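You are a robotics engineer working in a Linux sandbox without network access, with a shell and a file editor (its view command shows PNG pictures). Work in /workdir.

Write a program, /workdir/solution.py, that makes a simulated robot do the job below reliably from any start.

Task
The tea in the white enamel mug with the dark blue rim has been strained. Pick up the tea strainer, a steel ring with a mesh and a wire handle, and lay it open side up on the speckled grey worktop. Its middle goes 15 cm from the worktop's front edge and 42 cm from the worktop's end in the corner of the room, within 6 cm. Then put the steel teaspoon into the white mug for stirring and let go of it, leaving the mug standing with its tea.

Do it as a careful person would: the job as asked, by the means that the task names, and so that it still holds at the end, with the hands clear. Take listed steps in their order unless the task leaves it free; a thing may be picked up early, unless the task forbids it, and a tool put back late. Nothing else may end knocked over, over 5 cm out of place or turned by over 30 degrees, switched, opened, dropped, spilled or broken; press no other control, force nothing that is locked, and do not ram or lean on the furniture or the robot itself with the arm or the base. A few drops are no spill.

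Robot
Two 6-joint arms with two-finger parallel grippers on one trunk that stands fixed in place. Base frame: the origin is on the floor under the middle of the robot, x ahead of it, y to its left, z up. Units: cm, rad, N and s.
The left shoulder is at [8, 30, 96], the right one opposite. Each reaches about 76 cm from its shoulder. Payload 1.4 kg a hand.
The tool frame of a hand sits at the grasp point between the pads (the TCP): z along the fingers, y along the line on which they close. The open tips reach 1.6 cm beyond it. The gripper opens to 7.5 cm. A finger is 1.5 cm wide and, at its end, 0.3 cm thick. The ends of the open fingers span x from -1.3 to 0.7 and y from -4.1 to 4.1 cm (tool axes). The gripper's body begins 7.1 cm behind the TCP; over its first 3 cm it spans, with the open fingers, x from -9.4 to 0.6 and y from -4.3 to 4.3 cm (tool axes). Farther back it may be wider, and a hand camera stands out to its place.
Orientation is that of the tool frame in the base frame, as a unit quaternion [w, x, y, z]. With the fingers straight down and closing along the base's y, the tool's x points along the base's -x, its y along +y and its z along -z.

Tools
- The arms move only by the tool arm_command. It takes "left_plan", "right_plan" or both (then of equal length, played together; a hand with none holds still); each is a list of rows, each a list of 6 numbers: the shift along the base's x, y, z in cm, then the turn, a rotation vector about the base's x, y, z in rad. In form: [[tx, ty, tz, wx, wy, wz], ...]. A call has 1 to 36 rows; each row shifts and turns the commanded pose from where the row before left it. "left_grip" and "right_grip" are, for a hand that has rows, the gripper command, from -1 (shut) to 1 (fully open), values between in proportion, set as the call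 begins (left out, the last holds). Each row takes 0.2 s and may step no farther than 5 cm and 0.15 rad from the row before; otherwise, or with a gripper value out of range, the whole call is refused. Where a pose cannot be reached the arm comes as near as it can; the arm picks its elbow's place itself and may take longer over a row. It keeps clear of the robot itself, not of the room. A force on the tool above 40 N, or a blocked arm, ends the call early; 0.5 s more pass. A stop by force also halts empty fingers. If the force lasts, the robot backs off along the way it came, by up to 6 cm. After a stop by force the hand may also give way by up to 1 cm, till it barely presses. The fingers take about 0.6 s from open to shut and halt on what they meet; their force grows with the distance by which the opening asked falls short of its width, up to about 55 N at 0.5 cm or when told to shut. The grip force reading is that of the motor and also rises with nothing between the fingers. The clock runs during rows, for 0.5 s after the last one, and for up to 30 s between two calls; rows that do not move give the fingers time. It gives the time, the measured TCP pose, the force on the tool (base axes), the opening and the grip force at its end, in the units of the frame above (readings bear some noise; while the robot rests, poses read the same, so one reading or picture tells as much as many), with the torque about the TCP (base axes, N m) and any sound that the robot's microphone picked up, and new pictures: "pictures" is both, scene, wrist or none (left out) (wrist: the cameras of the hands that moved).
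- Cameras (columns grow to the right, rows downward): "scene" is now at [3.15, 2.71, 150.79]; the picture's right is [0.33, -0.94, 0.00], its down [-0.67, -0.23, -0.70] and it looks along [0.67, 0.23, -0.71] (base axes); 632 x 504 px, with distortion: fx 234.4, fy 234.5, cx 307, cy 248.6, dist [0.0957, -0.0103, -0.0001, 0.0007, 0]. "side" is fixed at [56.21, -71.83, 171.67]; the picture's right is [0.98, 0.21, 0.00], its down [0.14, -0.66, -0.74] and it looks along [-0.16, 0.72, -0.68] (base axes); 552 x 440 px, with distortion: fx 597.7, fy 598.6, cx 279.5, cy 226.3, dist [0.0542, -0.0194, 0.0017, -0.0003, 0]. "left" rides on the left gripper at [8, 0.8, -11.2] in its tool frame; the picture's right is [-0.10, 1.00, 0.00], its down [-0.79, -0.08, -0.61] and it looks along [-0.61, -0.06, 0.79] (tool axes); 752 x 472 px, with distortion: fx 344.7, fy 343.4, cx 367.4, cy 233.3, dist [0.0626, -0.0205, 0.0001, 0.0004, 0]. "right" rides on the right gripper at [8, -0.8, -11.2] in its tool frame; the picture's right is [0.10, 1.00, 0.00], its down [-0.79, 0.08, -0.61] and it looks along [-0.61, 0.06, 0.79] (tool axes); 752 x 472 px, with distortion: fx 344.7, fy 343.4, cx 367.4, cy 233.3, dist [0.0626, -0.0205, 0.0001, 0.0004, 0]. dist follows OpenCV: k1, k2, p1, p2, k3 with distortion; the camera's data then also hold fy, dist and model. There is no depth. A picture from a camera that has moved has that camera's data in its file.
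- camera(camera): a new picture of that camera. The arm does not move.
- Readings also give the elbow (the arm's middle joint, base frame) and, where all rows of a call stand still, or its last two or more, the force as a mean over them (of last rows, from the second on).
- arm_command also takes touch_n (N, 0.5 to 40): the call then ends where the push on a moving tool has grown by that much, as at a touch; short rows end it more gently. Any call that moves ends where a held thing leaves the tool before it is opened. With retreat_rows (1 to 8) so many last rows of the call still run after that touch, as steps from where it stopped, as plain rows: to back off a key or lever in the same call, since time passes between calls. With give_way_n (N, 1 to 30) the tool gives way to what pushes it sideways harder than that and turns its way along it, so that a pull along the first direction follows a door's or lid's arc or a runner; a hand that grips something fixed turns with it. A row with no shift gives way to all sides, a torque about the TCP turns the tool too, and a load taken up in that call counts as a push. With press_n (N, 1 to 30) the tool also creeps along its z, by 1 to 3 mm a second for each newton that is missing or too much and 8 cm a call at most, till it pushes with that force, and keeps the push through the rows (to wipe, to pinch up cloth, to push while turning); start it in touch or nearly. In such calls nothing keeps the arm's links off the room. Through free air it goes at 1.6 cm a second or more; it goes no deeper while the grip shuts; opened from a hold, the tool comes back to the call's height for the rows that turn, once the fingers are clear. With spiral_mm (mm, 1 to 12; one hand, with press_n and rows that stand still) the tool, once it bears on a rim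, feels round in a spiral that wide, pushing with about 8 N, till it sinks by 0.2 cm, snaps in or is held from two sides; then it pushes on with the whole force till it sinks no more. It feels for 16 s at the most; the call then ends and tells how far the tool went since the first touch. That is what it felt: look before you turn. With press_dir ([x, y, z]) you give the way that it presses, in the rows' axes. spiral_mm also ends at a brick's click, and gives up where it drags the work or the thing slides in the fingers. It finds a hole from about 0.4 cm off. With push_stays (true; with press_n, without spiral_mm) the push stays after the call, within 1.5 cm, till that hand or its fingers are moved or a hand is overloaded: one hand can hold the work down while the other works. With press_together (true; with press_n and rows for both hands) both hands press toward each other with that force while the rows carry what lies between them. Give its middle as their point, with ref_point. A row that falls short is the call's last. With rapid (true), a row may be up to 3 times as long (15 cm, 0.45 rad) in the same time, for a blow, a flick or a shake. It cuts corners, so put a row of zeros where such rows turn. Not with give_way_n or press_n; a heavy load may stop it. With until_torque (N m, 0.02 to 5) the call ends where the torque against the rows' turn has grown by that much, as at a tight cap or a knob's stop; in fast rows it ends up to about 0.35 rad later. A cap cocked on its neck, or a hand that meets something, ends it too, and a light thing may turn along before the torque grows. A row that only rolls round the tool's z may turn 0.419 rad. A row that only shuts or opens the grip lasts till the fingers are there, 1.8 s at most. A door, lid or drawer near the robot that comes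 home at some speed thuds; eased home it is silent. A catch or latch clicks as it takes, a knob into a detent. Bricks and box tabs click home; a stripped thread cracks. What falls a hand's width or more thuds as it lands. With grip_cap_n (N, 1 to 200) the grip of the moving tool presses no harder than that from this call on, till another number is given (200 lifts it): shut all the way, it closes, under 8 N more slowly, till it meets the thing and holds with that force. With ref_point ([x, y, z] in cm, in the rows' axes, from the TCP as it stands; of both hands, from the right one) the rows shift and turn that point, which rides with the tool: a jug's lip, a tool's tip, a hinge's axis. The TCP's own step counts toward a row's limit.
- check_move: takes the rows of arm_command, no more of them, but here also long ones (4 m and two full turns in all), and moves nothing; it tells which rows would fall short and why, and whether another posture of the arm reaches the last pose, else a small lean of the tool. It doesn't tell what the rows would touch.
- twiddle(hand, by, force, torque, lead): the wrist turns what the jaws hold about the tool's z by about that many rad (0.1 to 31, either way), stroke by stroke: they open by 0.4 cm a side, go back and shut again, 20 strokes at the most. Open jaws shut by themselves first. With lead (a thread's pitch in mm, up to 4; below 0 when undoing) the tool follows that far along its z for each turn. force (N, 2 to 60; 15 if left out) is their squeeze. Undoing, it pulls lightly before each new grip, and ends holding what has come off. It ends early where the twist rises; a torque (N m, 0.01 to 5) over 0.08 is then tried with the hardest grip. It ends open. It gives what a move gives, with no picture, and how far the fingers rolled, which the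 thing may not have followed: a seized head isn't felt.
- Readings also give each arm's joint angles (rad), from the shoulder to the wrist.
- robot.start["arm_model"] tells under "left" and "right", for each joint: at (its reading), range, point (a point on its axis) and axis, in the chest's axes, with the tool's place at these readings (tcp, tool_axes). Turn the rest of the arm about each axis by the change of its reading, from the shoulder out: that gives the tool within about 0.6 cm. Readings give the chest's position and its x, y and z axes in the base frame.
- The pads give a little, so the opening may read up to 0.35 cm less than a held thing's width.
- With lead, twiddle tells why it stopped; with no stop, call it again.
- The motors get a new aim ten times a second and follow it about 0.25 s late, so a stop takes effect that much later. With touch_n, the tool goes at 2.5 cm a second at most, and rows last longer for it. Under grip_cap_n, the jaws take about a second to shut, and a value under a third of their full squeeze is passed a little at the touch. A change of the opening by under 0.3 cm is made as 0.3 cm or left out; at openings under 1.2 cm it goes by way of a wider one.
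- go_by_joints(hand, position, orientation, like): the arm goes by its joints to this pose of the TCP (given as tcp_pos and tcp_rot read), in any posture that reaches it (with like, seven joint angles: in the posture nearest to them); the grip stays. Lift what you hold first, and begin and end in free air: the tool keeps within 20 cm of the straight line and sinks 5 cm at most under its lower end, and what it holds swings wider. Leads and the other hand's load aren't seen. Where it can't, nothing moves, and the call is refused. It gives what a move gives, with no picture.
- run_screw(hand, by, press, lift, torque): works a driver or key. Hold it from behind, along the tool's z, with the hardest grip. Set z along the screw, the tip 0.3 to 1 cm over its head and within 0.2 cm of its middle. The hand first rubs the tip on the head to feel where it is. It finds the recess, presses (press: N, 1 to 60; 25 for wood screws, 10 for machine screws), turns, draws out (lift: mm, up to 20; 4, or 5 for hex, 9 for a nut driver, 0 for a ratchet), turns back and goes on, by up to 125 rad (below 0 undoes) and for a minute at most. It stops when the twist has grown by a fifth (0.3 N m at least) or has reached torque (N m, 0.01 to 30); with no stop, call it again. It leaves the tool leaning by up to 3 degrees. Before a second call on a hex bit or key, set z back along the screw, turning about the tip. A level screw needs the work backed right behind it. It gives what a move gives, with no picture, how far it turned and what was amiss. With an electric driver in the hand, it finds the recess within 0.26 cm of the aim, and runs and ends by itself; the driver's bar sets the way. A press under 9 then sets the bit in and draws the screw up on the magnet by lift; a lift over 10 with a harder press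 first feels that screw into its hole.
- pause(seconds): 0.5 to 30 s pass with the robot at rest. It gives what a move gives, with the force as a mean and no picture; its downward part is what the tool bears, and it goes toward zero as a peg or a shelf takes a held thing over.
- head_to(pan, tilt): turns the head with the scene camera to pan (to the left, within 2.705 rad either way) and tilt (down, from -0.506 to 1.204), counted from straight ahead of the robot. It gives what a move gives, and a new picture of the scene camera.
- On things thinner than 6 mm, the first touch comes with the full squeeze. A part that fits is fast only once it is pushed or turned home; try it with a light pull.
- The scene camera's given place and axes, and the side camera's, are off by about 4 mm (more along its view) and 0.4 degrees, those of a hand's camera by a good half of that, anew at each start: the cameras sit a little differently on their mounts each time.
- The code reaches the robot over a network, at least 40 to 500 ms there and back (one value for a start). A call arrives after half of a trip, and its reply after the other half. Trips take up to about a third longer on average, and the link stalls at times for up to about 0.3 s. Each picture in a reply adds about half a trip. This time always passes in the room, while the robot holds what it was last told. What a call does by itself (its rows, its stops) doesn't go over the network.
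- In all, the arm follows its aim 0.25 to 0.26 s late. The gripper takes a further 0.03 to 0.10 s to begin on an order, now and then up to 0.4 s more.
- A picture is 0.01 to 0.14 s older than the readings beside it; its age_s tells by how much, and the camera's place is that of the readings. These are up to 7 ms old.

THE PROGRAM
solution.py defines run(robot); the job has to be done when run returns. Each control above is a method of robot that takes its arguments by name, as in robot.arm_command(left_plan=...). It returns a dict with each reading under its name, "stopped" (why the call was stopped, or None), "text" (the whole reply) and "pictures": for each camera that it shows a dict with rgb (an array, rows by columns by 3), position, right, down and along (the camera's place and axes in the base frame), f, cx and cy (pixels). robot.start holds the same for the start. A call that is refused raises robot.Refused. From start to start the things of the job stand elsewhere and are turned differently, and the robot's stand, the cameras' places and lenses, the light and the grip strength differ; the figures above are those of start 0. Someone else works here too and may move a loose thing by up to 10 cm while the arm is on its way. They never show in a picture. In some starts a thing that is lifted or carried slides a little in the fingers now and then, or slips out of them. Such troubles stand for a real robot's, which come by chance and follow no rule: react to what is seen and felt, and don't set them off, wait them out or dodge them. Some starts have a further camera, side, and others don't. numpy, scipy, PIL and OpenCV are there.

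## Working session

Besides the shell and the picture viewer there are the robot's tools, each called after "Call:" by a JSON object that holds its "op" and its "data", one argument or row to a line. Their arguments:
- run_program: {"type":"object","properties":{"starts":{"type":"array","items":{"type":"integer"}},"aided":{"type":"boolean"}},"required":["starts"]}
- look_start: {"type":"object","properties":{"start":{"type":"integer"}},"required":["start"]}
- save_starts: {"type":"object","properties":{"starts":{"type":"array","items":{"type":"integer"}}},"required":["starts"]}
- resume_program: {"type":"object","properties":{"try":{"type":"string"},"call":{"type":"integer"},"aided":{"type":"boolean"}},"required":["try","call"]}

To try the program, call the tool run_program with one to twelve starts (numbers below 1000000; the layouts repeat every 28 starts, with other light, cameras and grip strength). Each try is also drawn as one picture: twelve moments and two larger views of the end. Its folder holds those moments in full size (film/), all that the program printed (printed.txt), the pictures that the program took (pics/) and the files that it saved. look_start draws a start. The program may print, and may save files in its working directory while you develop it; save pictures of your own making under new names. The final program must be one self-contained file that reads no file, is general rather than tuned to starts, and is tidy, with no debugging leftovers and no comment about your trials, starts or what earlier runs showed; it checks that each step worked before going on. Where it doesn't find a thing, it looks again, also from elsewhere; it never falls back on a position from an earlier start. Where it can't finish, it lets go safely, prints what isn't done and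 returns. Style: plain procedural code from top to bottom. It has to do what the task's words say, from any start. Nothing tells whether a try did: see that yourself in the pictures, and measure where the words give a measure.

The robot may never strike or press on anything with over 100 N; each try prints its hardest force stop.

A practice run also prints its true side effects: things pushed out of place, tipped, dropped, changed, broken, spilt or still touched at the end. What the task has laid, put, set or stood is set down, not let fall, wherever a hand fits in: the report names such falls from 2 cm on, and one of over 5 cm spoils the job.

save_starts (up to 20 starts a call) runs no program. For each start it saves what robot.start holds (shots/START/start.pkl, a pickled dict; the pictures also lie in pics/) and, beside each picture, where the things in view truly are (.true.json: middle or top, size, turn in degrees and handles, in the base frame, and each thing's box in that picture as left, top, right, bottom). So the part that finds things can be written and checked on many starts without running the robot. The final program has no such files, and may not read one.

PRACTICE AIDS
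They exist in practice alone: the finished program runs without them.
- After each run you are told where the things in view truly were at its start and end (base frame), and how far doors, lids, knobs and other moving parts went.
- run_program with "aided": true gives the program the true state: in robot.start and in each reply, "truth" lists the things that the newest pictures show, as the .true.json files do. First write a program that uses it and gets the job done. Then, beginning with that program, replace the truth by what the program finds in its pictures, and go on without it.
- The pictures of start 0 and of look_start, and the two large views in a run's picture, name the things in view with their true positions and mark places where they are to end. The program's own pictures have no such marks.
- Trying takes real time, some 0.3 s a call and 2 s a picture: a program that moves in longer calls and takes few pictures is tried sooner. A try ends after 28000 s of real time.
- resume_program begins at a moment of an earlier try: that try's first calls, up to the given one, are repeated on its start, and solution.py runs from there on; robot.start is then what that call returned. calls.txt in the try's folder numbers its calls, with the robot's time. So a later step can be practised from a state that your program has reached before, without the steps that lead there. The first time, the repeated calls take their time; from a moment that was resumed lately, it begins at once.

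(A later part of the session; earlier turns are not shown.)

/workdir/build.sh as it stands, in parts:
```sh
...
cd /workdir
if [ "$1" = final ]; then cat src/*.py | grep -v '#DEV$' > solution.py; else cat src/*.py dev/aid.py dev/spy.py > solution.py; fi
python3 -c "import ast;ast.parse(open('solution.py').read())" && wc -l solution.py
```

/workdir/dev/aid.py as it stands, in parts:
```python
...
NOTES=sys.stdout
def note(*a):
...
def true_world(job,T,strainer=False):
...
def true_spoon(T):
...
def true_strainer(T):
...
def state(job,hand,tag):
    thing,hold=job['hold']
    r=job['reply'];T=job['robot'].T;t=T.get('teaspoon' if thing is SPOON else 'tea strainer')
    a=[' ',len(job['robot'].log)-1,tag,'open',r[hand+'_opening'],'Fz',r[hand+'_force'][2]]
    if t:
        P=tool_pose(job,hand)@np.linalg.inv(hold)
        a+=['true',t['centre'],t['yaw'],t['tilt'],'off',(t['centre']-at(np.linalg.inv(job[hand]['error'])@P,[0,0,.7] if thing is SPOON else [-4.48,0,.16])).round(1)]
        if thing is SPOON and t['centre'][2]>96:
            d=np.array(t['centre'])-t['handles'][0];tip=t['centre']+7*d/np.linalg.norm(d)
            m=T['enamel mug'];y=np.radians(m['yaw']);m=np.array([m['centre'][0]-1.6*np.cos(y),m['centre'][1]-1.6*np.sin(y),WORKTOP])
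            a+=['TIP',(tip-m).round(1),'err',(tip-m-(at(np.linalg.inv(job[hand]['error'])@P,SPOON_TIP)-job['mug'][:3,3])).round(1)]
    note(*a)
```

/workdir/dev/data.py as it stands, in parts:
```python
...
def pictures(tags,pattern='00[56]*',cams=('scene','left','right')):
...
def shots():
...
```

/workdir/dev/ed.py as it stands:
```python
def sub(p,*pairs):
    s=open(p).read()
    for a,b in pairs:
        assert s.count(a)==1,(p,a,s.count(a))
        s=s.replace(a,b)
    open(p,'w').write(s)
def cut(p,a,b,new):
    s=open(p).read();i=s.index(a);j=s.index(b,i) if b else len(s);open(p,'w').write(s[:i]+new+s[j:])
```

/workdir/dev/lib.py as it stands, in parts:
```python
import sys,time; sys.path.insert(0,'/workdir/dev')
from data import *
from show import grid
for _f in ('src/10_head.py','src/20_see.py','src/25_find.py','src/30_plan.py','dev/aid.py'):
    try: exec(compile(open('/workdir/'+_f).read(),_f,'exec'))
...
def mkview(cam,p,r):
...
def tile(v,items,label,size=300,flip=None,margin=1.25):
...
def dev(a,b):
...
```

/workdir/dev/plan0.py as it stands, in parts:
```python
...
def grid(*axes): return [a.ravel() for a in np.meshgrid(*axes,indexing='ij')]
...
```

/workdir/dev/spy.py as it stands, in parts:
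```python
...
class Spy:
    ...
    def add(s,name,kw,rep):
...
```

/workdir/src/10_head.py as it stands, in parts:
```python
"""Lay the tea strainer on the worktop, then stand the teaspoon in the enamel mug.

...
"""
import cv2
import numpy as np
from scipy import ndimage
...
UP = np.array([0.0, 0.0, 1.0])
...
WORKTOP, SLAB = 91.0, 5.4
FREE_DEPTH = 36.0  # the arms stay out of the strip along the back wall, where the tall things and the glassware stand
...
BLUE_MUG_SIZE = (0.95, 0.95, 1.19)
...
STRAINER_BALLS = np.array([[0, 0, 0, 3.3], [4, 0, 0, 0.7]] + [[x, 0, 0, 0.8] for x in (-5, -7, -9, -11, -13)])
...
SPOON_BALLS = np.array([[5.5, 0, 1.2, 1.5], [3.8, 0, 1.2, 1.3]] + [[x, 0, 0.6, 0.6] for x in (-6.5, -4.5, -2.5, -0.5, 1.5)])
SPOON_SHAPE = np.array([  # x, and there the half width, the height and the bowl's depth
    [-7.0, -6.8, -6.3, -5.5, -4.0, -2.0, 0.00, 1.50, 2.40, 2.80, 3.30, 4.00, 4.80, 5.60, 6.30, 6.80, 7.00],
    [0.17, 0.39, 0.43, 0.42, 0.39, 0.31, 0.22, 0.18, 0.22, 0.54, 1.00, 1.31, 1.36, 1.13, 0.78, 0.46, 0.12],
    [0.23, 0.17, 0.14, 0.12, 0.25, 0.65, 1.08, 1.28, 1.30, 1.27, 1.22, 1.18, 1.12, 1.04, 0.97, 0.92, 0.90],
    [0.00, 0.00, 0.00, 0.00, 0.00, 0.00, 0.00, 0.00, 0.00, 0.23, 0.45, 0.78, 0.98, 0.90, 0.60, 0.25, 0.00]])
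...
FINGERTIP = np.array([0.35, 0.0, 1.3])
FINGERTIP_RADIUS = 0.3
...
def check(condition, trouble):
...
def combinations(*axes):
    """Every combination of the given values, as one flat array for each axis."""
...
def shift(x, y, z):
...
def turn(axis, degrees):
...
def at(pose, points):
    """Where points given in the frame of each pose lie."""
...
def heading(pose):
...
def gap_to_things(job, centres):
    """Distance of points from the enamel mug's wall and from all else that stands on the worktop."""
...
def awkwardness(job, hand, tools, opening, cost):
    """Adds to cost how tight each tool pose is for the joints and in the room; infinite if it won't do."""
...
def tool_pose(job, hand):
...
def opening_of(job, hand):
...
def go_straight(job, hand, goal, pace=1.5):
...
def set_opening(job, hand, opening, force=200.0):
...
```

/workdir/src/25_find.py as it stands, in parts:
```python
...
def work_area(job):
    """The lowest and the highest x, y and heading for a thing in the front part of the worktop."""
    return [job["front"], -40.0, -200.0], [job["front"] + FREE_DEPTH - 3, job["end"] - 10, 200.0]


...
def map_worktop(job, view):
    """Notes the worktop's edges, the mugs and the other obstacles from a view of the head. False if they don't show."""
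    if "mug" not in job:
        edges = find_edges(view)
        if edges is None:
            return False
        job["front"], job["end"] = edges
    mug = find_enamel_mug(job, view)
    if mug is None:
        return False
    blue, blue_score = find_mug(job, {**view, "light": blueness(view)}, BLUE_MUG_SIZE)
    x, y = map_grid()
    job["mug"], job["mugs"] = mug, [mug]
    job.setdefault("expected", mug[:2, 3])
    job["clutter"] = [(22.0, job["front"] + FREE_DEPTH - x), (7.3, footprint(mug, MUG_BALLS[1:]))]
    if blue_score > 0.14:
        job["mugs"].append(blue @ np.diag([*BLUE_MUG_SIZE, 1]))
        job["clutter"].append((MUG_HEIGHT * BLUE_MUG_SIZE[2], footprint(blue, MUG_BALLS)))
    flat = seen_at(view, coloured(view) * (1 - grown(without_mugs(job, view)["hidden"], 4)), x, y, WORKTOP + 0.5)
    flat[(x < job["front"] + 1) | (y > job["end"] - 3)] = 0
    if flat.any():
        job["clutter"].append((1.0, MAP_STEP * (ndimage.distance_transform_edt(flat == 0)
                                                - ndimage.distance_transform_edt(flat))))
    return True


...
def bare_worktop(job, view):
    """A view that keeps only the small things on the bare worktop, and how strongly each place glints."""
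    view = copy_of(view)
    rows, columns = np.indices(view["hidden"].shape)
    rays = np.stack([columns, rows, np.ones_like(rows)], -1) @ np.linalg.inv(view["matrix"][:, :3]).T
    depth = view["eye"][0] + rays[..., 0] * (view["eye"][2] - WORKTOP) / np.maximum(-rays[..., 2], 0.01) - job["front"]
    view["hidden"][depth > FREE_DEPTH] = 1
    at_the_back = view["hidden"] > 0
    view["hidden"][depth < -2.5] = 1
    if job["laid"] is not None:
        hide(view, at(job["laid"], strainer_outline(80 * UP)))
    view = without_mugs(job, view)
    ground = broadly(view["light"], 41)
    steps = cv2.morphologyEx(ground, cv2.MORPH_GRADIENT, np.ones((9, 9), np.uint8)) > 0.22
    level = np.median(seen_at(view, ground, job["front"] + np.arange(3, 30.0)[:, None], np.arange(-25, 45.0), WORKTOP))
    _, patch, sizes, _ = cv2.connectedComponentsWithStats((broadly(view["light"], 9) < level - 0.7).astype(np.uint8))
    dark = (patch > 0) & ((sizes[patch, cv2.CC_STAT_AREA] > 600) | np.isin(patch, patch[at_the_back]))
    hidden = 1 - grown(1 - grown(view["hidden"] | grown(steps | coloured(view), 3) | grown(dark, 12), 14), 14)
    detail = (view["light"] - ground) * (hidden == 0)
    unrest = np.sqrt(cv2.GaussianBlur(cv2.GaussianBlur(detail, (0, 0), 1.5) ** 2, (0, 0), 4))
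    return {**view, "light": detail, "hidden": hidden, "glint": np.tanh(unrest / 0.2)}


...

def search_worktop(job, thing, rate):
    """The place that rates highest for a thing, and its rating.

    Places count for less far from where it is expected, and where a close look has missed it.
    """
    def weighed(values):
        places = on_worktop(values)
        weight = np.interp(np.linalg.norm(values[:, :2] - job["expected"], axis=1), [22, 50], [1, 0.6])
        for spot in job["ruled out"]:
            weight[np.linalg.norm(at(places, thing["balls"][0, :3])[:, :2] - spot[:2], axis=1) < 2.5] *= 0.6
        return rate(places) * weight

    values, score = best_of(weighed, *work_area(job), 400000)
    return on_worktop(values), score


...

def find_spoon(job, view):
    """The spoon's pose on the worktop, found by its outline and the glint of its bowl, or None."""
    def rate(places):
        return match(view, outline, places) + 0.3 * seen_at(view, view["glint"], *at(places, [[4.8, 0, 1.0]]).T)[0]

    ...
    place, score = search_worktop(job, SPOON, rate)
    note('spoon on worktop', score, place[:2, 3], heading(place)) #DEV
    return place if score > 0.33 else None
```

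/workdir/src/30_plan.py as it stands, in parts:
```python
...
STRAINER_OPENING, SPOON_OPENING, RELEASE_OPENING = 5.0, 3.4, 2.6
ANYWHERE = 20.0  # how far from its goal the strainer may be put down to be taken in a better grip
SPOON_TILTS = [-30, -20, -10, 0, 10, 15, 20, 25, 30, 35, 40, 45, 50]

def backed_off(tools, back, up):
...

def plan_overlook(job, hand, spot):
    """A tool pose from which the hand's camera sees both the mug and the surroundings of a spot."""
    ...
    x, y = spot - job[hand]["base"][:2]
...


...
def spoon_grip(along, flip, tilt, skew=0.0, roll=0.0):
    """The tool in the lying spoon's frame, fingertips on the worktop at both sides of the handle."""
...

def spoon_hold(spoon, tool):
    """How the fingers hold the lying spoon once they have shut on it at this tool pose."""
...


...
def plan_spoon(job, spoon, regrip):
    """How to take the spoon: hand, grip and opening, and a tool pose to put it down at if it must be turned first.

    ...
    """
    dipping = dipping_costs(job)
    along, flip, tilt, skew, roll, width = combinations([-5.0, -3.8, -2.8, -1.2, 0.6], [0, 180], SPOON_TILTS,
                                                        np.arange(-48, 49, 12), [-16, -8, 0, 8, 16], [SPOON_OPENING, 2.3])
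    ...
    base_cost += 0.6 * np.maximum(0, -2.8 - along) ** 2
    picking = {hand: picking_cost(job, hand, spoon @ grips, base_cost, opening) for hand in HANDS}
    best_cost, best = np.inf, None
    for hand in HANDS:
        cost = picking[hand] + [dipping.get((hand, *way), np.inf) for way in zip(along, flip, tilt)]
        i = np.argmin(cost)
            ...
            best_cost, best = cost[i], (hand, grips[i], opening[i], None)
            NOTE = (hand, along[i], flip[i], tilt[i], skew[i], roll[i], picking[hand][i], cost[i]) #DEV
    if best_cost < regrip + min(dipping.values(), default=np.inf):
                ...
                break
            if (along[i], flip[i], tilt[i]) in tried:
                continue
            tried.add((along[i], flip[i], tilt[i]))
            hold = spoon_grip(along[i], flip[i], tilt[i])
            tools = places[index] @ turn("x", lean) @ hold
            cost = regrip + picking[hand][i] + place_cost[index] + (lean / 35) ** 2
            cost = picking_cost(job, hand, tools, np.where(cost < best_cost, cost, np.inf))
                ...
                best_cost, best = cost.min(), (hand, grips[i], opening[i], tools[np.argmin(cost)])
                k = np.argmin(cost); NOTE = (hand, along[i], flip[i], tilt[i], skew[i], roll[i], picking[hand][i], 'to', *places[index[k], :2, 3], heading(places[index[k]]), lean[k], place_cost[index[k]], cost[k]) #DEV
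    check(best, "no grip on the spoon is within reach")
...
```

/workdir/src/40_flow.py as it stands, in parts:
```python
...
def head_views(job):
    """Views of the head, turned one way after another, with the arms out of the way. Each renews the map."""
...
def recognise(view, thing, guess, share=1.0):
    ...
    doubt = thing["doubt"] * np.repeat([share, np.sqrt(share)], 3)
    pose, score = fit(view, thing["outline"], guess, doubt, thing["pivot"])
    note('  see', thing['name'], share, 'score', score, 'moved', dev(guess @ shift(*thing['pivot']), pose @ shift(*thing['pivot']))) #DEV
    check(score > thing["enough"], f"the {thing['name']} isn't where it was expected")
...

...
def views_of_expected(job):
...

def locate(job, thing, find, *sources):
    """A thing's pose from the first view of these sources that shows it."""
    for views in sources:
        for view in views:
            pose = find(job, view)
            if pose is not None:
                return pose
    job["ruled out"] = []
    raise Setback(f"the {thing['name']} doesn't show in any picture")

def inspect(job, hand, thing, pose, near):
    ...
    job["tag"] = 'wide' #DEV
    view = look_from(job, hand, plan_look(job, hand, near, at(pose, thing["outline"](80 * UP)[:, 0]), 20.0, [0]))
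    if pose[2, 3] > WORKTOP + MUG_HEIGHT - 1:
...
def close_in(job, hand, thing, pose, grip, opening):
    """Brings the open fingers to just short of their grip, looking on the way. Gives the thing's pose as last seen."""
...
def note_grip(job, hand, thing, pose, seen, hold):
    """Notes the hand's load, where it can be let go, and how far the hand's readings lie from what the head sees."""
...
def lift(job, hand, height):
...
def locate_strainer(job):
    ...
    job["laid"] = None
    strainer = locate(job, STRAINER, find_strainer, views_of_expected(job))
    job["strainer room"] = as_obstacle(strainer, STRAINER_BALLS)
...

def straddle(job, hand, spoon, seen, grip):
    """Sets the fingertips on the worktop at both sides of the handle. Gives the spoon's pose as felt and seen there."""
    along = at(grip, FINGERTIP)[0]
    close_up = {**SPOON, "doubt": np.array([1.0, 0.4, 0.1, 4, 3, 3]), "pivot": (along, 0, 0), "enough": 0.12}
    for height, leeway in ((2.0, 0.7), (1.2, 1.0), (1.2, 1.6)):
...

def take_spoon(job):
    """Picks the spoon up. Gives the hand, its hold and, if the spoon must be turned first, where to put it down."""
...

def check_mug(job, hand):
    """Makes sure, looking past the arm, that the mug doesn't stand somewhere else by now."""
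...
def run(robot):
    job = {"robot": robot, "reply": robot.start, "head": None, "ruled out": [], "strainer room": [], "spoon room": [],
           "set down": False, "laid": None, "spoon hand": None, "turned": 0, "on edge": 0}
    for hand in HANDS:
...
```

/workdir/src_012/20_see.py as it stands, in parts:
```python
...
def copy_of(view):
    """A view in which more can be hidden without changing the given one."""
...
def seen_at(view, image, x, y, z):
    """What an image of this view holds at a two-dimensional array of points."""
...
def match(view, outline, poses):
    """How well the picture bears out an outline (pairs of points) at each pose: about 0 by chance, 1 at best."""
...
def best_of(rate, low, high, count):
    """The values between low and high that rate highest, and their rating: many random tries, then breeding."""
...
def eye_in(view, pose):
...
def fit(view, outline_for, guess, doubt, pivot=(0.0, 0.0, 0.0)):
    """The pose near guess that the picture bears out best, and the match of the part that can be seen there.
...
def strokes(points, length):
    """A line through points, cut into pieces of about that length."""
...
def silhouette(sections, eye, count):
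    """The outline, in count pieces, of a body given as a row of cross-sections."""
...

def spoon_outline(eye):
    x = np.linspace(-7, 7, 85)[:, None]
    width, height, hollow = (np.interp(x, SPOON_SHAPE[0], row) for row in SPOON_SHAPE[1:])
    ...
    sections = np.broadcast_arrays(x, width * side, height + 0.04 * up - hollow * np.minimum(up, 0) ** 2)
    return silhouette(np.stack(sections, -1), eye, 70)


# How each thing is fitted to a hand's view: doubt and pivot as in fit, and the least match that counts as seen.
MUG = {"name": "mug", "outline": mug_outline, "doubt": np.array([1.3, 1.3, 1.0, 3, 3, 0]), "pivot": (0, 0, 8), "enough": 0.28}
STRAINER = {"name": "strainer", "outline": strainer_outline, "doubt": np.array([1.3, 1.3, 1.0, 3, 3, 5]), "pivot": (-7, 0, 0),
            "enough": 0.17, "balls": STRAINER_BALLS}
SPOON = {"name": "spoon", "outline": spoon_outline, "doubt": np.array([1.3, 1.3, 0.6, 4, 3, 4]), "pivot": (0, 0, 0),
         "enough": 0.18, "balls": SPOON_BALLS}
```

```bash
cd /workdir && cat > /tmp/e5.py <<'E'
import sys; sys.path.insert(0,'/workdir/dev')
from ed import *
sub('src/20_see.py',
('''def spoon_outline(eye):
''','''def spoon_outline(eye, lie):
'''),
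('''    return silhouette(np.stack(sections, -1), eye, 70)''','''    return silhouette(at(lie, np.stack(sections, -1)), eye, 70)'''))
cut('src/20_see.py','# How each thing is fitted',None,'''# How each thing is fitted to a hand's view: doubt and pivot as in fit, and the least match that counts as seen.
MUG = {"name": "mug", "outline": mug_outline, "doubt": np.array([1.3, 1.3, 1.0, 3, 3, 0]), "pivot": (0, 0, 8),
       "enough": 0.28}
STRAINER = {"name": "strainer", "outline": strainer_outline, "doubt": np.array([1.3, 1.3, 1.0, 3, 3, 5]),
            "pivot": (-7, 0, 0), "enough": 0.17, "balls": STRAINER_BALLS}

# The spoon in the ways it can come to rest: upright, on either side and upside down.
SPOON_LIES = [shift(0, 0, height) @ turn("y", slope) @ turn("x", roll) @ shift(0, 0, -0.5)
              for roll, slope, height in ((0, 0, 0.5), (110, -6.2, 1.0), (-110, -6.2, 1.0), (180, 4.6, 1.0))]
SPOONS = [{"name": "spoon", "outline": partial(spoon_outline, lie=lie), "doubt": np.array([1.3, 1.3, 0.6, 4, 3, 4]),
           "pivot": (0, 0, 0), "enough": 0.18, "balls": SPOON_BALLS} for lie in SPOON_LIES]
''')
sub('src/10_head.py',('import cv2\n','from functools import partial\n\nimport cv2\n'))
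cut('src/25_find.py','def find_spoon(',None,'''def spoon_rating(view, outline, places):
    """How much its outline and the glint of its bowl speak for the spoon at each place."""
    return match(view, outline, places) + 0.3 * seen_at(view, view["glint"], *at(places, [[4.8, 0, 1.0]]).T)[0]


def find_spoon(job, view):
    """The way the spoon lies on the worktop and its pose, or None. It lies upright until a hand has been at it."""
    view, best_score, best = bare_worktop(job, view), 0.33, None
    for thing, handicap in zip(SPOONS, [0, 0.03, 0.03, 0.03] if job["spoon touched"] else [0]):
        place, score = search_worktop(job, thing, partial(spoon_rating, view, thing["outline"](80 * UP)))
        note('spoon on worktop', score, place[:2, 3], heading(place)) #DEV
        if score - handicap > best_score:
            best_score, best = score - handicap, (thing, place)
    return best
''')
sub('src/30_plan.py',
('''def spoon_hold(''','''def spoon_grips():
    """Ways to grip the spoon, each as along, flip and tilt, its tool pose, the opening it needs and its cost.

    The handle is best. The raised neck can be reached from the side; the bowl will do where the rest is hemmed in.
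    """
    along, flip, tilt, skew, roll, width = combinations(
        [-5.8, -5.0, -3.8, -2.8, -1.2, SPOON_NECK, SPOON_BOWL], [0, 180], SPOON_TILTS, np.arange(-48, 49, 12),
        np.arange(-48, 49, 8), [SPOON_OPENING, 2.3])
    opening = np.where(along == SPOON_BOWL, width + 2 + np.abs(skew) / 50,
                       width / np.cos(np.radians(skew)) + 1.5 * np.abs(np.tan(np.radians(skew))))
    cost = np.abs(skew) / 10 + (roll / np.interp(along, [-3.3, SPOON_NECK, SPOON_BOWL], [6, 12, 8])) ** 2
    cost += SPOON_OPENING - width + 0.6 * np.maximum(0, -2.8 - along) ** 2 + 3 * (along == SPOON_BOWL)
    keep = (np.abs(roll) <= 16) | (along == SPOON_NECK)
    global NOTED; NOTED = np.c_[skew, roll, width][keep] #DEV
    return np.c_[along, flip, tilt][keep], spoon_grip(along, flip, tilt, skew, roll)[keep], opening[keep], cost[keep]


def spoon_hold('''),
('''SPOON_TILTS = [''','''SPOON_NECK, SPOON_BOWL = 0.6, 4.7
SPOON_TILTS = ['''))
cut('src/30_plan.py','    along, flip, tilt, skew, roll, width = combinations([-5.0','    picking = {','''    ways, grips, opening, base_cost = spoon_grips()
''')
sub('src/30_plan.py',
('for way in zip(along, flip, tilt)]','for way in ways]'),
('NOTE = (hand, along[i], flip[i], tilt[i], skew[i], roll[i], picking[hand][i], cost[i])','NOTE = (hand, ways[i], NOTED[i], picking[hand][i], cost[i])'),
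('NOTE = (hand, along[i], flip[i], tilt[i], skew[i], roll[i], picking[hand][i], \'to\'','NOTE = (hand, ways[i], NOTED[i], picking[hand][i], \'to\''),
('''            if (along[i], flip[i], tilt[i]) in tried:
                continue
            tried.add((along[i], flip[i], tilt[i]))
            hold = spoon_grip(along[i], flip[i], tilt[i])
            tools = places[index] @ turn("x", lean) @ hold
''','''            if tuple(ways[i]) in tried:
                continue
            tried.add(tuple(ways[i]))
            tools = places[index] @ turn("x", lean) @ spoon_grip(*ways[i])
'''))
cut('src/40_flow.py','def take_spoon(','def check_mug(','''def draw_clear(job, hand):
    """Slides the gripped spoon out from beside or under a mug, if it would catch there on the way up."""
    arm = job[hand]
    way, distance, part = combinations(np.arange(0, 360, 20), [0, 2, 4, 6], [0.2, 0.5, 1.0, 1.0])
    tools = shift(*at(turn("z", way), [1, 0, 0]).T * distance * part) @ arm["rest"]
    tools[3::4] = backed_off(tools[3::4], 0.5, 3.0)
    cost = awkwardness(job, hand, tools, opening_of(job, hand), 0.3 * distance)
    gap = (gap_to_things(job, at(np.linalg.inv(arm["error"]) @ tools, arm["load"][:, :3])) - arm["load"][:, 3]).min(1)
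    best = 4 * np.argmin(np.minimum(cost, 12).reshape(-1, 4).mean(1) + 6 * np.maximum(0, 1 - gap[3::4])) + 2
    if gap[3] < 0.5:
        note('  draw clear', gap[3], way[best], distance[best], gap[best + 1]) #DEV
        go_straight(job, hand, backed_off(tools[best], 0, 0.3), 0.6)
        arm["rest"] = tools[best]


def take_spoon(job):
    """Picks the spoon up. Gives the hand, its hold and, if the spoon must be turned first, where to put it down."""
    sources = [head_views(job), views_of_expected(job)]
    thing, spoon = locate(job, "spoon", find_spoon, *(sources[::-1] if job["spoon touched"] else sources))
    job["spoon room"] = []
    hand, grip, opening, put = plan_spoon(job, spoon, 3.0 + 3.0 * job["turned"])
    seen = close_in(job, hand, thing, spoon, grip, opening)
    job["spoon hand"], job["spoon touched"] = None, True
    seen = straddle(job, hand, thing, spoon, seen, grip)

    half_width, height = (np.interp(at(grip, FINGERTIP)[0], SPOON_SHAPE[0], row) for row in SPOON_SHAPE[1:3])
    under = seen[:3, 1] * [1, 1, 0] * (height - FINGERTIP_RADIUS) * grip[2, 1] / grip[1, 1]
    set_opening(job, hand, 2 * half_width + 1.0)
    go_straight(job, hand, shift(*under - (0.1 + opening / 2 * abs(grip[2, 1])) * UP) @ job[hand]["aim"])
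    hold = spoon_hold(seen, tool_pose(job, hand))
    set_opening(job, hand, 0)
    note_grip(job, hand, thing, spoon, seen, hold)
    check(0.01 < opening_of(job, hand) < (0.95 if put is None else 3.6), "the fingers haven't got the spoon")
    job["spoon hand"] = hand
    draw_clear(job, hand)
    lift(job, hand, 3.0)
    return hand, hold, put


''')
sub('src/40_flow.py',
('def straddle(job, hand, spoon, seen, grip):','def straddle(job, hand, thing, spoon, seen, grip):'),
('{**SPOON, ','{**thing, '),
('def locate(job, thing, find, *sources):\n    """A thing\'s pose from the first view of these sources that shows it."""','def locate(job, name, find, *sources):\n    """What find gives for the first view of these sources that shows the named thing."""'),
('''            pose = find(job, view)
            if pose is not None:
                return pose
''','''            found = find(job, view)
            if found is not None:
                return found
'''),
('''f"the {thing['name']} doesn't show in any picture"''','''f"the {name} doesn't show in any picture"'''),
('locate(job, STRAINER,','locate(job, "strainer",'),
('"spoon hand": None, "turned": 0, "on edge": 0}','"spoon hand": None, "spoon touched": False, "turned": 0}'))
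s=open('dev/aid.py').read().replace('thing is SPOON',"thing['name']=='spoon'");open('dev/aid.py','w').write(s)
E
python /tmp/e5.py; grep -n 'SPOON\b' src/*.py; ./build.sh; cd dev; cat > t19.py <<'E'
# spoon on the worktop in overlooks
import lib,io
from lib import *
for name,cam,p,T,r in pictures(['overlook'],sys.argv[1],('left','right')):
    if int(name.split(':')[2])>12 and T['teaspoon']['centre'][2]<95: continue
    job={'laid':None,'ruled out':[],'spoon touched':True,'expected':np.array(T['teaspoon']['centre'][:2])};true_world(job,T)
    if T['tea strainer']['centre'][2]<95: job['laid']=true_strainer(T)
    b=T['mug'];job['mugs']=[job['mug'],shift(*b['centre'][:2],WORKTOP)@turn('z',b['yaw'])@shift(-1.9,0,0)@np.diag([*BLUE_MUG_SIZE,1])]
    v=mkview(cam,p,r)
    e=fit(v,mug_outline,job['mug'],MUG['doubt']*1.4,MUG['pivot'])[0]@np.linalg.inv(job['mug'])
    v={**copy_of(v),'matrix':v['matrix']@e,'eye':eye_in(v,e)}
    lib.NOTES=io.StringIO();find_spoon(job,v)
    print(name[:-9],T['teaspoon']['centre'],T['teaspoon']['yaw'],re.sub(r'(\d\d)\.\d+',r'\1',lib.NOTES.getvalue().replace('spoon on worktop','').replace('\n',' |')))
E
python t19.py '015_start[3468]'
```

```text
1526 solution.py
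15:3:6 [48.6, -10.3, 91.7] 18.0  0.48 [48 -9.53] 17 | 0.48 [47 -8.86] 19 | 0.48 [49 -8.27] 21 | 0.44 [48 -9.29] 3.89 |
15:3:64 [43.0, 4.2, 96.9] -29.0  0.42 [33 6.59] 98 | 0.46 [36 17] -60 | 0.47 [33 12] -97 | 0.41 [33 6.45] 104 |
15:3:68 [43.0, 4.2, 96.9] -29.0  0.2 [49 28] 161 | 0.21 [48 15] 173 | 0.2 [49 28] 147 | 0.21 [49 28] 145 |
15:4:6 [55.1, -7.9, 91.7] 51.0  0.53 [53 -6.98] 53 | 0.57 [53 -7.06] 54 | 0.51 [53 -6.58] 53 | 0.53 [54 -6.21] 41 |
15:4:91 [48.0, 8.2, 96.8] -18.0  0.21 [71 -10] 73 | 0.21 [71 -7.39] 111 | 0.21 [71 -9.92] -109 | 0.18 [45 4.95] 108 |
15:4:95 [48.0, 8.2, 96.8] -18.0  0.3 [38 30] 98 | 0.32 [39 30] 102 | 0.31 [38 30] 97 | 0.31 [39 31] 104 |
15:6:6 [43.4, -12.4, 91.7] -38.0  0.36 [42 -10] -31 | 0.42 [42 -11] -31 | 0.34 [42 -10] -27 | 0.33 [49 -15] 141 |
15:6:70 [40.9, 6.5, 96.7] -32.0  0.34 [38 18] -115 | 0.37 [34 17] -59 | 0.39 [40 10] 133 | 0.34 [37 10] 109 |
15:6:74 [40.9, 6.5, 96.7] -32.0  0.18 [34 26] 82 | 0.24 [54 13] -136 | 0.22 [34 26] 82 | 0.17 [40 17] 73 |
15:8:6 [55.6, -12.5, 91.7] -118.0  0.56 [55 -10] -119 | 0.49 [55 -8.84] -113 | 0.59 [55 -10] -123 | 0.51 [54 -10] -108 |
15:8:94 [44.2, 5.2, 96.9] -169.0  0.42 [33 17] -89 | 0.41 [33 17] -97 | 0.43 [48 8.48] 73 | 0.4 [33 18] -98 |
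15:8:98 [44.2, 5.2, 96.9] -169.0  0.19 [34 23] 84 | 0.24 [48 12] -174 | 0.22 [34 25] 88 | 0.2 [34 25] 90 |
```

```bash
cd /workdir && cat > /tmp/e6.py <<'E'
import sys; sys.path.insert(0,'/workdir/dev')
from ed import *
cut('src/25_find.py','def find_spoon(',None,'''def find_spoon(job, view):
    """The way the spoon lies on the worktop and its pose, or None. It lies upright until a hand has been at it."""
    view, best_score, best = bare_worktop(job, view), 0.33, None
    for thing, handicap in zip(SPOONS, [0, 0.03, 0.03, 0.03] if job["spoon touched"] else [0]):
        place, score = search_worktop(job, thing, partial(spoon_rating, view, thing["outline"](80 * UP)))
        for _ in range(2):
            outline = thing["outline"](eye_in(view, place))
            place, score = search_worktop(job, thing, partial(spoon_rating, view, outline), place)
        note('spoon on worktop', score, place[:2, 3], heading(place)) #DEV
        if score - handicap > best_score:
            best_score, best = score - handicap, (thing, place)
    return best
''')
sub('src/25_find.py',
('''def search_worktop(job, thing, rate):
    """The place that rates highest for a thing, and its rating.
''','''def search_worktop(job, thing, rate, near=None):
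    """The place that rates highest for a thing, anywhere or near a given one, and its rating.
'''),
('''    values, score = best_of(weighed, *work_area(job), 400000)
''','''    if near is None:
        values, score = best_of(weighed, *work_area(job), 400000)
    else:
        values, score = best_of(weighed, *np.r_[near[:2, 3], heading(near)] + np.outer([-1, 1], [2, 2, 15]), 3000)
'''),
('''view["hidden"][depth < -2.5] = 1''','''view["hidden"][depth < 0.8] = 1'''))
E
python /tmp/e6.py; cd dev; python t19.py '015_start[3468]'; cat > t20.py <<'E'
# spoon on the worktop in head views
import lib,io
from lib import *
seen=set()
for name,cam,p,T,r in pictures(['survey'],sys.argv[1],('scene',)):
    if T['tea strainer']['centre'][2]>95 or T['teaspoon']['centre'][2]>95: continue
    key=(name.split(':')[1],*np.round(T['teaspoon']['centre']))
    if key in seen: continue
    seen.add(key)
    job={'laid':true_strainer(T),'ruled out':[],'spoon touched':True}
    v=mkview(cam,p,r);lib.NOTES=io.StringIO();map_worktop(job,v)
    lib.NOTES=io.StringIO();find_spoon(job,v)
    print(name[:-7],T['teaspoon']['centre'][:2],T['teaspoon']['yaw'],T['teaspoon']['tilt'],re.sub(r'([1-9]|\d\d)\.\d+',r'\1',lib.NOTES.getvalue().replace('spoon on worktop','').replace('\n',' |')))
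E
python t20.py '015*'
```

```text
15:3:6 [48.6, -10.3, 91.7] 18.0  0.49 [48 -9.17] 12 | 0.46 [47 -8.81] 20 | 0.47 [48 -8.35] 22 | 0.44 [48 -9.27] 4.01 |
15:3:64 [43.0, 4.2, 96.9] -29.0  0.37 [35 10] 70 | 0.52 [36 17] -61 | 0.44 [40 11] 128 | 0.36 [38 8.83] 91 |
15:3:68 [43.0, 4.2, 96.9] -29.0  0.21 [49 28] 160 | 0.24 [48 15] 173 | 0.21 [49 28] 154 | 0.21 [49 28] 144 |
15:4:6 [55.1, -7.9, 91.7] 51.0  0.56 [53 -7.01] 52 | 0.56 [53 -6.78] 55 | 0.52 [54 -6.29] 52 | 0.54 [53 -6.26] 39 |
15:4:91 [48.0, 8.2, 96.8] -18.0  0.18 [71 -11] 76 | 0.23 [39 6.15] -82 | 0.19 [71 -9.62] -109 | 0.19 [45 4.69] 105 |
15:4:95 [48.0, 8.2, 96.8] -18.0  0.23 [60 8.61] 103 | 0.22 [63 16] -146 | 0.28 [61 9.27] 100 | 0.25 [61 8.82] 109 |
15:6:6 [43.4, -12.4, 91.7] -38.0  0.4 [42 -11] -37 | 0.39 [42 -10] -28 | 0.31 [42 -10] -30 | 0.33 [43 -12] -53 |
15:6:70 [40.9, 6.5, 96.7] -32.0  0.35 [38 18] -117 | 0.45 [34 18] -63 | 0.41 [39 11] 133 | 0.35 [37 10] 106 |
15:6:74 [40.9, 6.5, 96.7] -32.0  0.2 [35 27] 78 | 0.23 [54 13] -133 | 0.21 [34 26] 86 | 0.2 [34 26] 86 |
15:8:6 [55.6, -12.5, 91.7] -118.0  0.6 [55 -10] -118 | 0.48 [54 -11] -115 | 0.56 [54 -11] -121 | 0.5 [54 -10] -109 |
15:8:94 [44.2, 5.2, 96.9] -169.0  0.38 [47 6.59] 86 | 0.38 [51 14] -142 | 0.43 [48 8.79] 73 | 0.39 [47 6.42] 85 |
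15:8:98 [44.2, 5.2, 96.9] -169.0  0.21 [54 13] -171 | 0.25 [48 12] -174 | 0.21 [48 8.24] 75 | 0.18 [52 3.45] 29 |
15:10:33 [48.9, -6.6] -159.0 0  0.48 [48 -6] -158 | 0.43 [47 -5] -162 | 0.51 [48 -5] -168 | 0.45 [49 -5] -152 |
15:10:39 [51.2, 0.3] -162.0 18  0.37 [50 1] -155 | 0.36 [48 -0.03] -176 | 0.35 [42 -0.31] 6 | 0.38 [51 0.98] -159 |
15:12:34 [64.1, -11.5] 48.0 0  0.51 [65 -11] 52 | 0.53 [64 -11] 55 | 0.49 [64 -10] 50 | 0.5 [65 -10] 39 |
15:12:55 [70.7, -4.8] 47.0 0  0.42 [71 -5] 55 | 0.4 [71 -4] 58 | 0.34 [71 -6] 36 | 0.32 [69 -6] 45 |
15:12:82 [71.8, -5.9] 32.0 110  0.38 [71 -7] -174 | 0.42 [72 -7] -169 | 0.4 [72 -6] -164 | 0.38 [71 -7] -167 |
15:17:32 [62.6, -11.2] -172.0 0  0.54 [63 -11] -171 | 0.53 [61 -10] -175 | 0.56 [62 -10] 177 | 0.47 [62 -10] -172 |
15:17:73 [58.5, -0.4] -57.0 13  0.34 [67 -5] 2 | 0.38 [76 -2] -152 | 0.38 [67 -5] 2 | 0.38 [68 -4] 0.32 |
15:23:32 [57.5, -13.0] 6.0 0  0.43 [57 -11] 2 | 0.45 [57 -11] 15 | 0.45 [57 -10] 11 | 0.44 [59 -11] -2 |
15:26:30 [63.9, -8.5] 137.0 0  0.4 [65 -8] 141 | 0.43 [65 -8] 146 | 0.4 [65 -8] 133 | 0.39 [65 -8] 128 |
15:26:56 [62.1, -12.5] -174.0 0  0.55 [63 -11] -174 | 0.53 [62 -11] 178 | 0.57 [63 -11] 173 | 0.45 [62 -10] 177 |
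15:26:97 [50.0, -16.2] 177.0 5  0.48 [50 -15] 171 | 0.47 [50 -15] -171 | 0.54 [51 -15] 164 | 0.44 [50 -15] -176 |
15:3:31 [48.6, -10.3] 18.0 0  0.4 [48 -10] 27 | 0.45 [48 -10] 21 | 0.44 [48 -9] 24 | 0.4 [49 -10] 12 |
15:4:34 [55.1, -7.9] 51.0 0  0.49 [53 -7] 55 | 0.5 [53 -7] 59 | 0.46 [53 -7] 56 | 0.46 [54 -6] 44 |
15:4:40 [46.4, -6.8] 62.0 5  0.45 [45 -7] 60 | 0.45 [44 -6] 63 | 0.44 [45 -6] 61 | 0.41 [45 -6] 50 |
15:6:31 [43.4, -12.4] -38.0 0  0.45 [42 -12] -38 | 0.41 [42 -11] -33 | 0.43 [42 -12] -42 | 0.44 [43 -12] -33 |
15:6:37 [48.9, -11.3] -36.0 13  0.49 [48 -11] -34 | 0.43 [47 -10] -29 | 0.48 [47 -11] -39 | 0.44 [48 -11] -29 |
15:7:32 [52.2, -6.9] 159.0 0  0.47 [51 -6] 159 | 0.47 [50 -5] 156 | 0.45 [50 -5] 153 | 0.43 [52 -6] 155 |
15:7:63 [46.1, -6.8] -63.0 5  0.44 [45 -6] -64 | 0.44 [69 55] -131 | 0.44 [69 55] -139 | 0.4 [45 -7] -56 |
15:8:31 [55.6, -12.5] -118.0 0  0.52 [55 -12] -119 | 0.43 [56 -10] -122 | 0.52 [55 -10] -128 | 0.44 [55 -12] -105 |
15:8:62 [46.3, -14.3] -164.0 5  0.45 [45 -14] -169 | 0.38 [45 -13] -169 | 0.48 [45 -14] -170 | 0.37 [47 -13] -162 |
```

```bash
cd /workdir/dev && cat > /tmp/v.py <<'E'
import sys; sys.path.insert(0,'/workdir/dev')
import lib,io
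from lib import *
ims=[]
for name,cam,p,T,r in pictures(['survey','overlook'],'015*'):
    k=name.rsplit(':',1)[0]
    if k in('15:12:82','15:17:73'):
        v=mkview(cam,p,r);ims.append(tile(v,[(strokes([[-9,0,0],[9,0,0]],18),true_spoon(T),(0,0,255))],k,400,margin=2.2))
    if k in('15:3:64',):
        v=mkview(cam,p,r);ims.append(tile(v,[(SPOONS[1]['outline'](80*UP),shift(36.5,17.5,91)@turn('z',-61),(0,0,255))],k,400,margin=2))
grid(ims,3,'/workdir/v/a.png',1)
E
python /tmp/v.py
```

```text
(no output)
```

View /workdir/v/a.png

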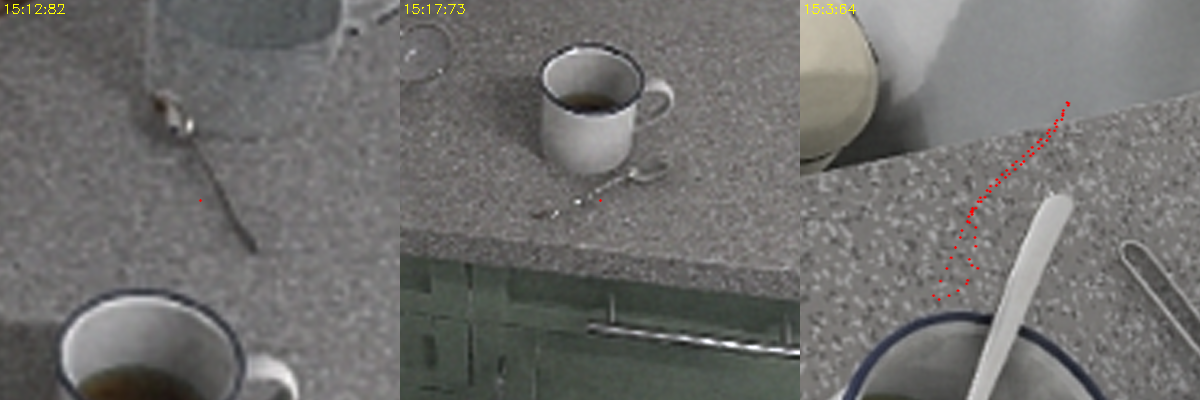

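```bash
cd /workdir && cat > /tmp/e7.py <<'E'
import sys; sys.path.insert(0,'/workdir/dev')
from ed import *
cut('src/25_find.py','def spoon_rating(',None,'''def find_spoon(job, view):
    """The spoon's pose on the worktop, found by its outline and the glint of its bowl, or None."""
    def rate(places):
        return match(view, outline, places) + 0.3 * seen_at(view, view["glint"], *at(places, [[4.8, 0, 1.0]]).T)[0]

    view, outline = bare_worktop(job, view), spoon_outline(80 * UP)
    place, score = search_worktop(job, SPOON, rate)
    note('spoon on worktop', score, place[:2, 3], heading(place)) #DEV
    return place if score > 0.33 else None
''')
sub('src/25_find.py',
('''def search_worktop(job, thing, rate, near=None):
    """The place that rates highest for a thing, anywhere or near a given one, and its rating.
''','''def search_worktop(job, thing, rate):
    """The place that rates highest for a thing, and its rating.
'''),
('''    if near is None:
        values, score = best_of(weighed, *work_area(job), 400000)
    else:
        values, score = best_of(weighed, *np.r_[near[:2, 3], heading(near)] + np.outer([-1, 1], [2, 2, 15]), 3000)
''','''    values, score = best_of(weighed, *work_area(job), 400000)
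'''),
('''view["hidden"][depth < 0.8] = 1''','''view["hidden"][depth < -1.5] = 1'''),
('depth > FREE_DEPTH]','depth > FREE_DEPTH + 6]'),
('FREE_DEPTH - 3, job["end"]','FREE_DEPTH, job["end"]'))
sub('src/20_see.py',('def spoon_outline(eye, lie):\n','def spoon_outline(eye, roll=0.0, slope=0.0, rise=0.0):\n    lie = shift(0, 0, 0.5 + rise) @ turn("y", slope) @ turn("x", roll) @ shift(0, 0, -0.5)\n'))
cut('src/20_see.py','# How each thing is fitted',None,'''# How each thing is fitted to a hand's view: doubt and pivot as in fit, and the least match that counts as seen.
MUG = {"name": "mug", "outlines": [mug_outline], "doubt": np.array([1.3, 1.3, 1.0, 3, 3, 0]), "pivot": (0, 0, 8),
       "enough": 0.28}
STRAINER = {"name": "strainer", "outlines": [strainer_outline], "doubt": np.array([1.3, 1.3, 1.0, 3, 3, 5]),
            "pivot": (-7, 0, 0), "enough": 0.17, "balls": STRAINER_BALLS}
SPOON = {"name": "spoon", "outlines": [spoon_outline], "doubt": np.array([1.3, 1.3, 0.6, 4, 3, 4]), "pivot": (0, 0, 0),
         "enough": 0.18, "balls": SPOON_BALLS}

# Once a hand has been at it, the spoon may also lie on either side or upside down.
TOUCHED_SPOON = {**SPOON, "outlines": [partial(spoon_outline, roll=roll, slope=slope, rise=rise) for roll, slope, rise
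                                       in ((0, 0, 0), (110, -6.2, 0.5), (-110, -6.2, 0.5), (180, 4.6, 0.5))]}
''')
sub('src/40_flow.py',
('''    pose, score = fit(view, thing["outline"], guess, doubt, thing["pivot"])
''','''    poses, scores = zip(*(fit(view, outline, guess, doubt, thing["pivot"]) for outline in thing["outlines"]))
    best = np.argmax(scores) if max(scores) > 1.2 * scores[0] else 0
    pose, score = poses[best], scores[best]
'''),
("share, 'score', score,","share, 'score', scores,"),
('thing["outline"](80 * UP)[:, 0]','thing["outlines"][0](80 * UP)[:, 0]'),
('''    sources = [head_views(job), views_of_expected(job)]
    thing, spoon = locate(job, "spoon", find_spoon, *(sources[::-1] if job["spoon touched"] else sources))
''','''    thing = TOUCHED_SPOON if job["spoon touched"] else SPOON
    spoon = locate(job, thing, find_spoon, head_views(job), views_of_expected(job))
'''),
('def locate(job, name, find, *sources):\n    """What find gives for the first view of these sources that shows the named thing."""','def locate(job, thing, find, *sources):\n    """A thing\'s pose from the first view of these sources that shows it."""'),
('''            found = find(job, view)
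            if found is not None:
                return found
''','''            pose = find(job, view)
            if pose is not None:
                return pose
'''),
('''f"the {name} doesn't show in any picture"''','''f"the {thing['name']} doesn't show in any picture"'''),
('locate(job, "strainer",','locate(job, STRAINER,'))
E
python /tmp/e7.py; ./build.sh; cd dev; cat > t20.py <<'E'
# spoon on the worktop in head views: prints only the misses
import lib,io,itertools
from lib import *
seen=set();n=0;S=[]
for name,cam,p,T,r in itertools.chain(pictures(['survey'],sys.argv[1],('scene',)),shots() if sys.argv[2:] else []):
    if ':' in name and (T['tea strainer']['centre'][2]>95 or T['teaspoon']['centre'][2]>95): continue
    key=(name.split(':')[:2][-1],*np.round(T['teaspoon']['centre']))
    if key in seen: continue
    seen.add(key)
    job={'laid':true_strainer(T),'ruled out':[]}
    v=mkview(cam,p,r);lib.NOTES=io.StringIO()
    if not map_worktop(job,v): print(name,'no map');continue
    lib.NOTES=io.StringIO();q=find_spoon(job,v);n+=1;S.append(float(lib.NOTES.getvalue().split()[3]))
    if q is None or np.abs(dev(true_spoon(T),q)[:2]).max()>2.5 or abs(dev(true_spoon(T),q)[5])>12:
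        print(name,T['teaspoon']['centre'][:2],T['teaspoon']['yaw'],T['teaspoon']['tilt'],lib.NOTES.getvalue().strip())
print(n,np.percentile(S,[0,5,25,50]))
E
python t20.py '01[0-5]*' shots
```

```text
1524 solution.py
15:17:73:survey [58.5, -0.4] -57.0 13 spoon on worktop 0.44 [87.79 51.5] -145.83
15:7:63:survey [46.1, -6.8] -63.0 5 spoon on worktop 0.45 [70.69 56.38] -138.45
15 [40.7, -9.1] 77.0 0 spoon on worktop 0.39 [43.21 31.97] -179.16
912 no map
79 [0.34 0.39 0.45 0.49]
```

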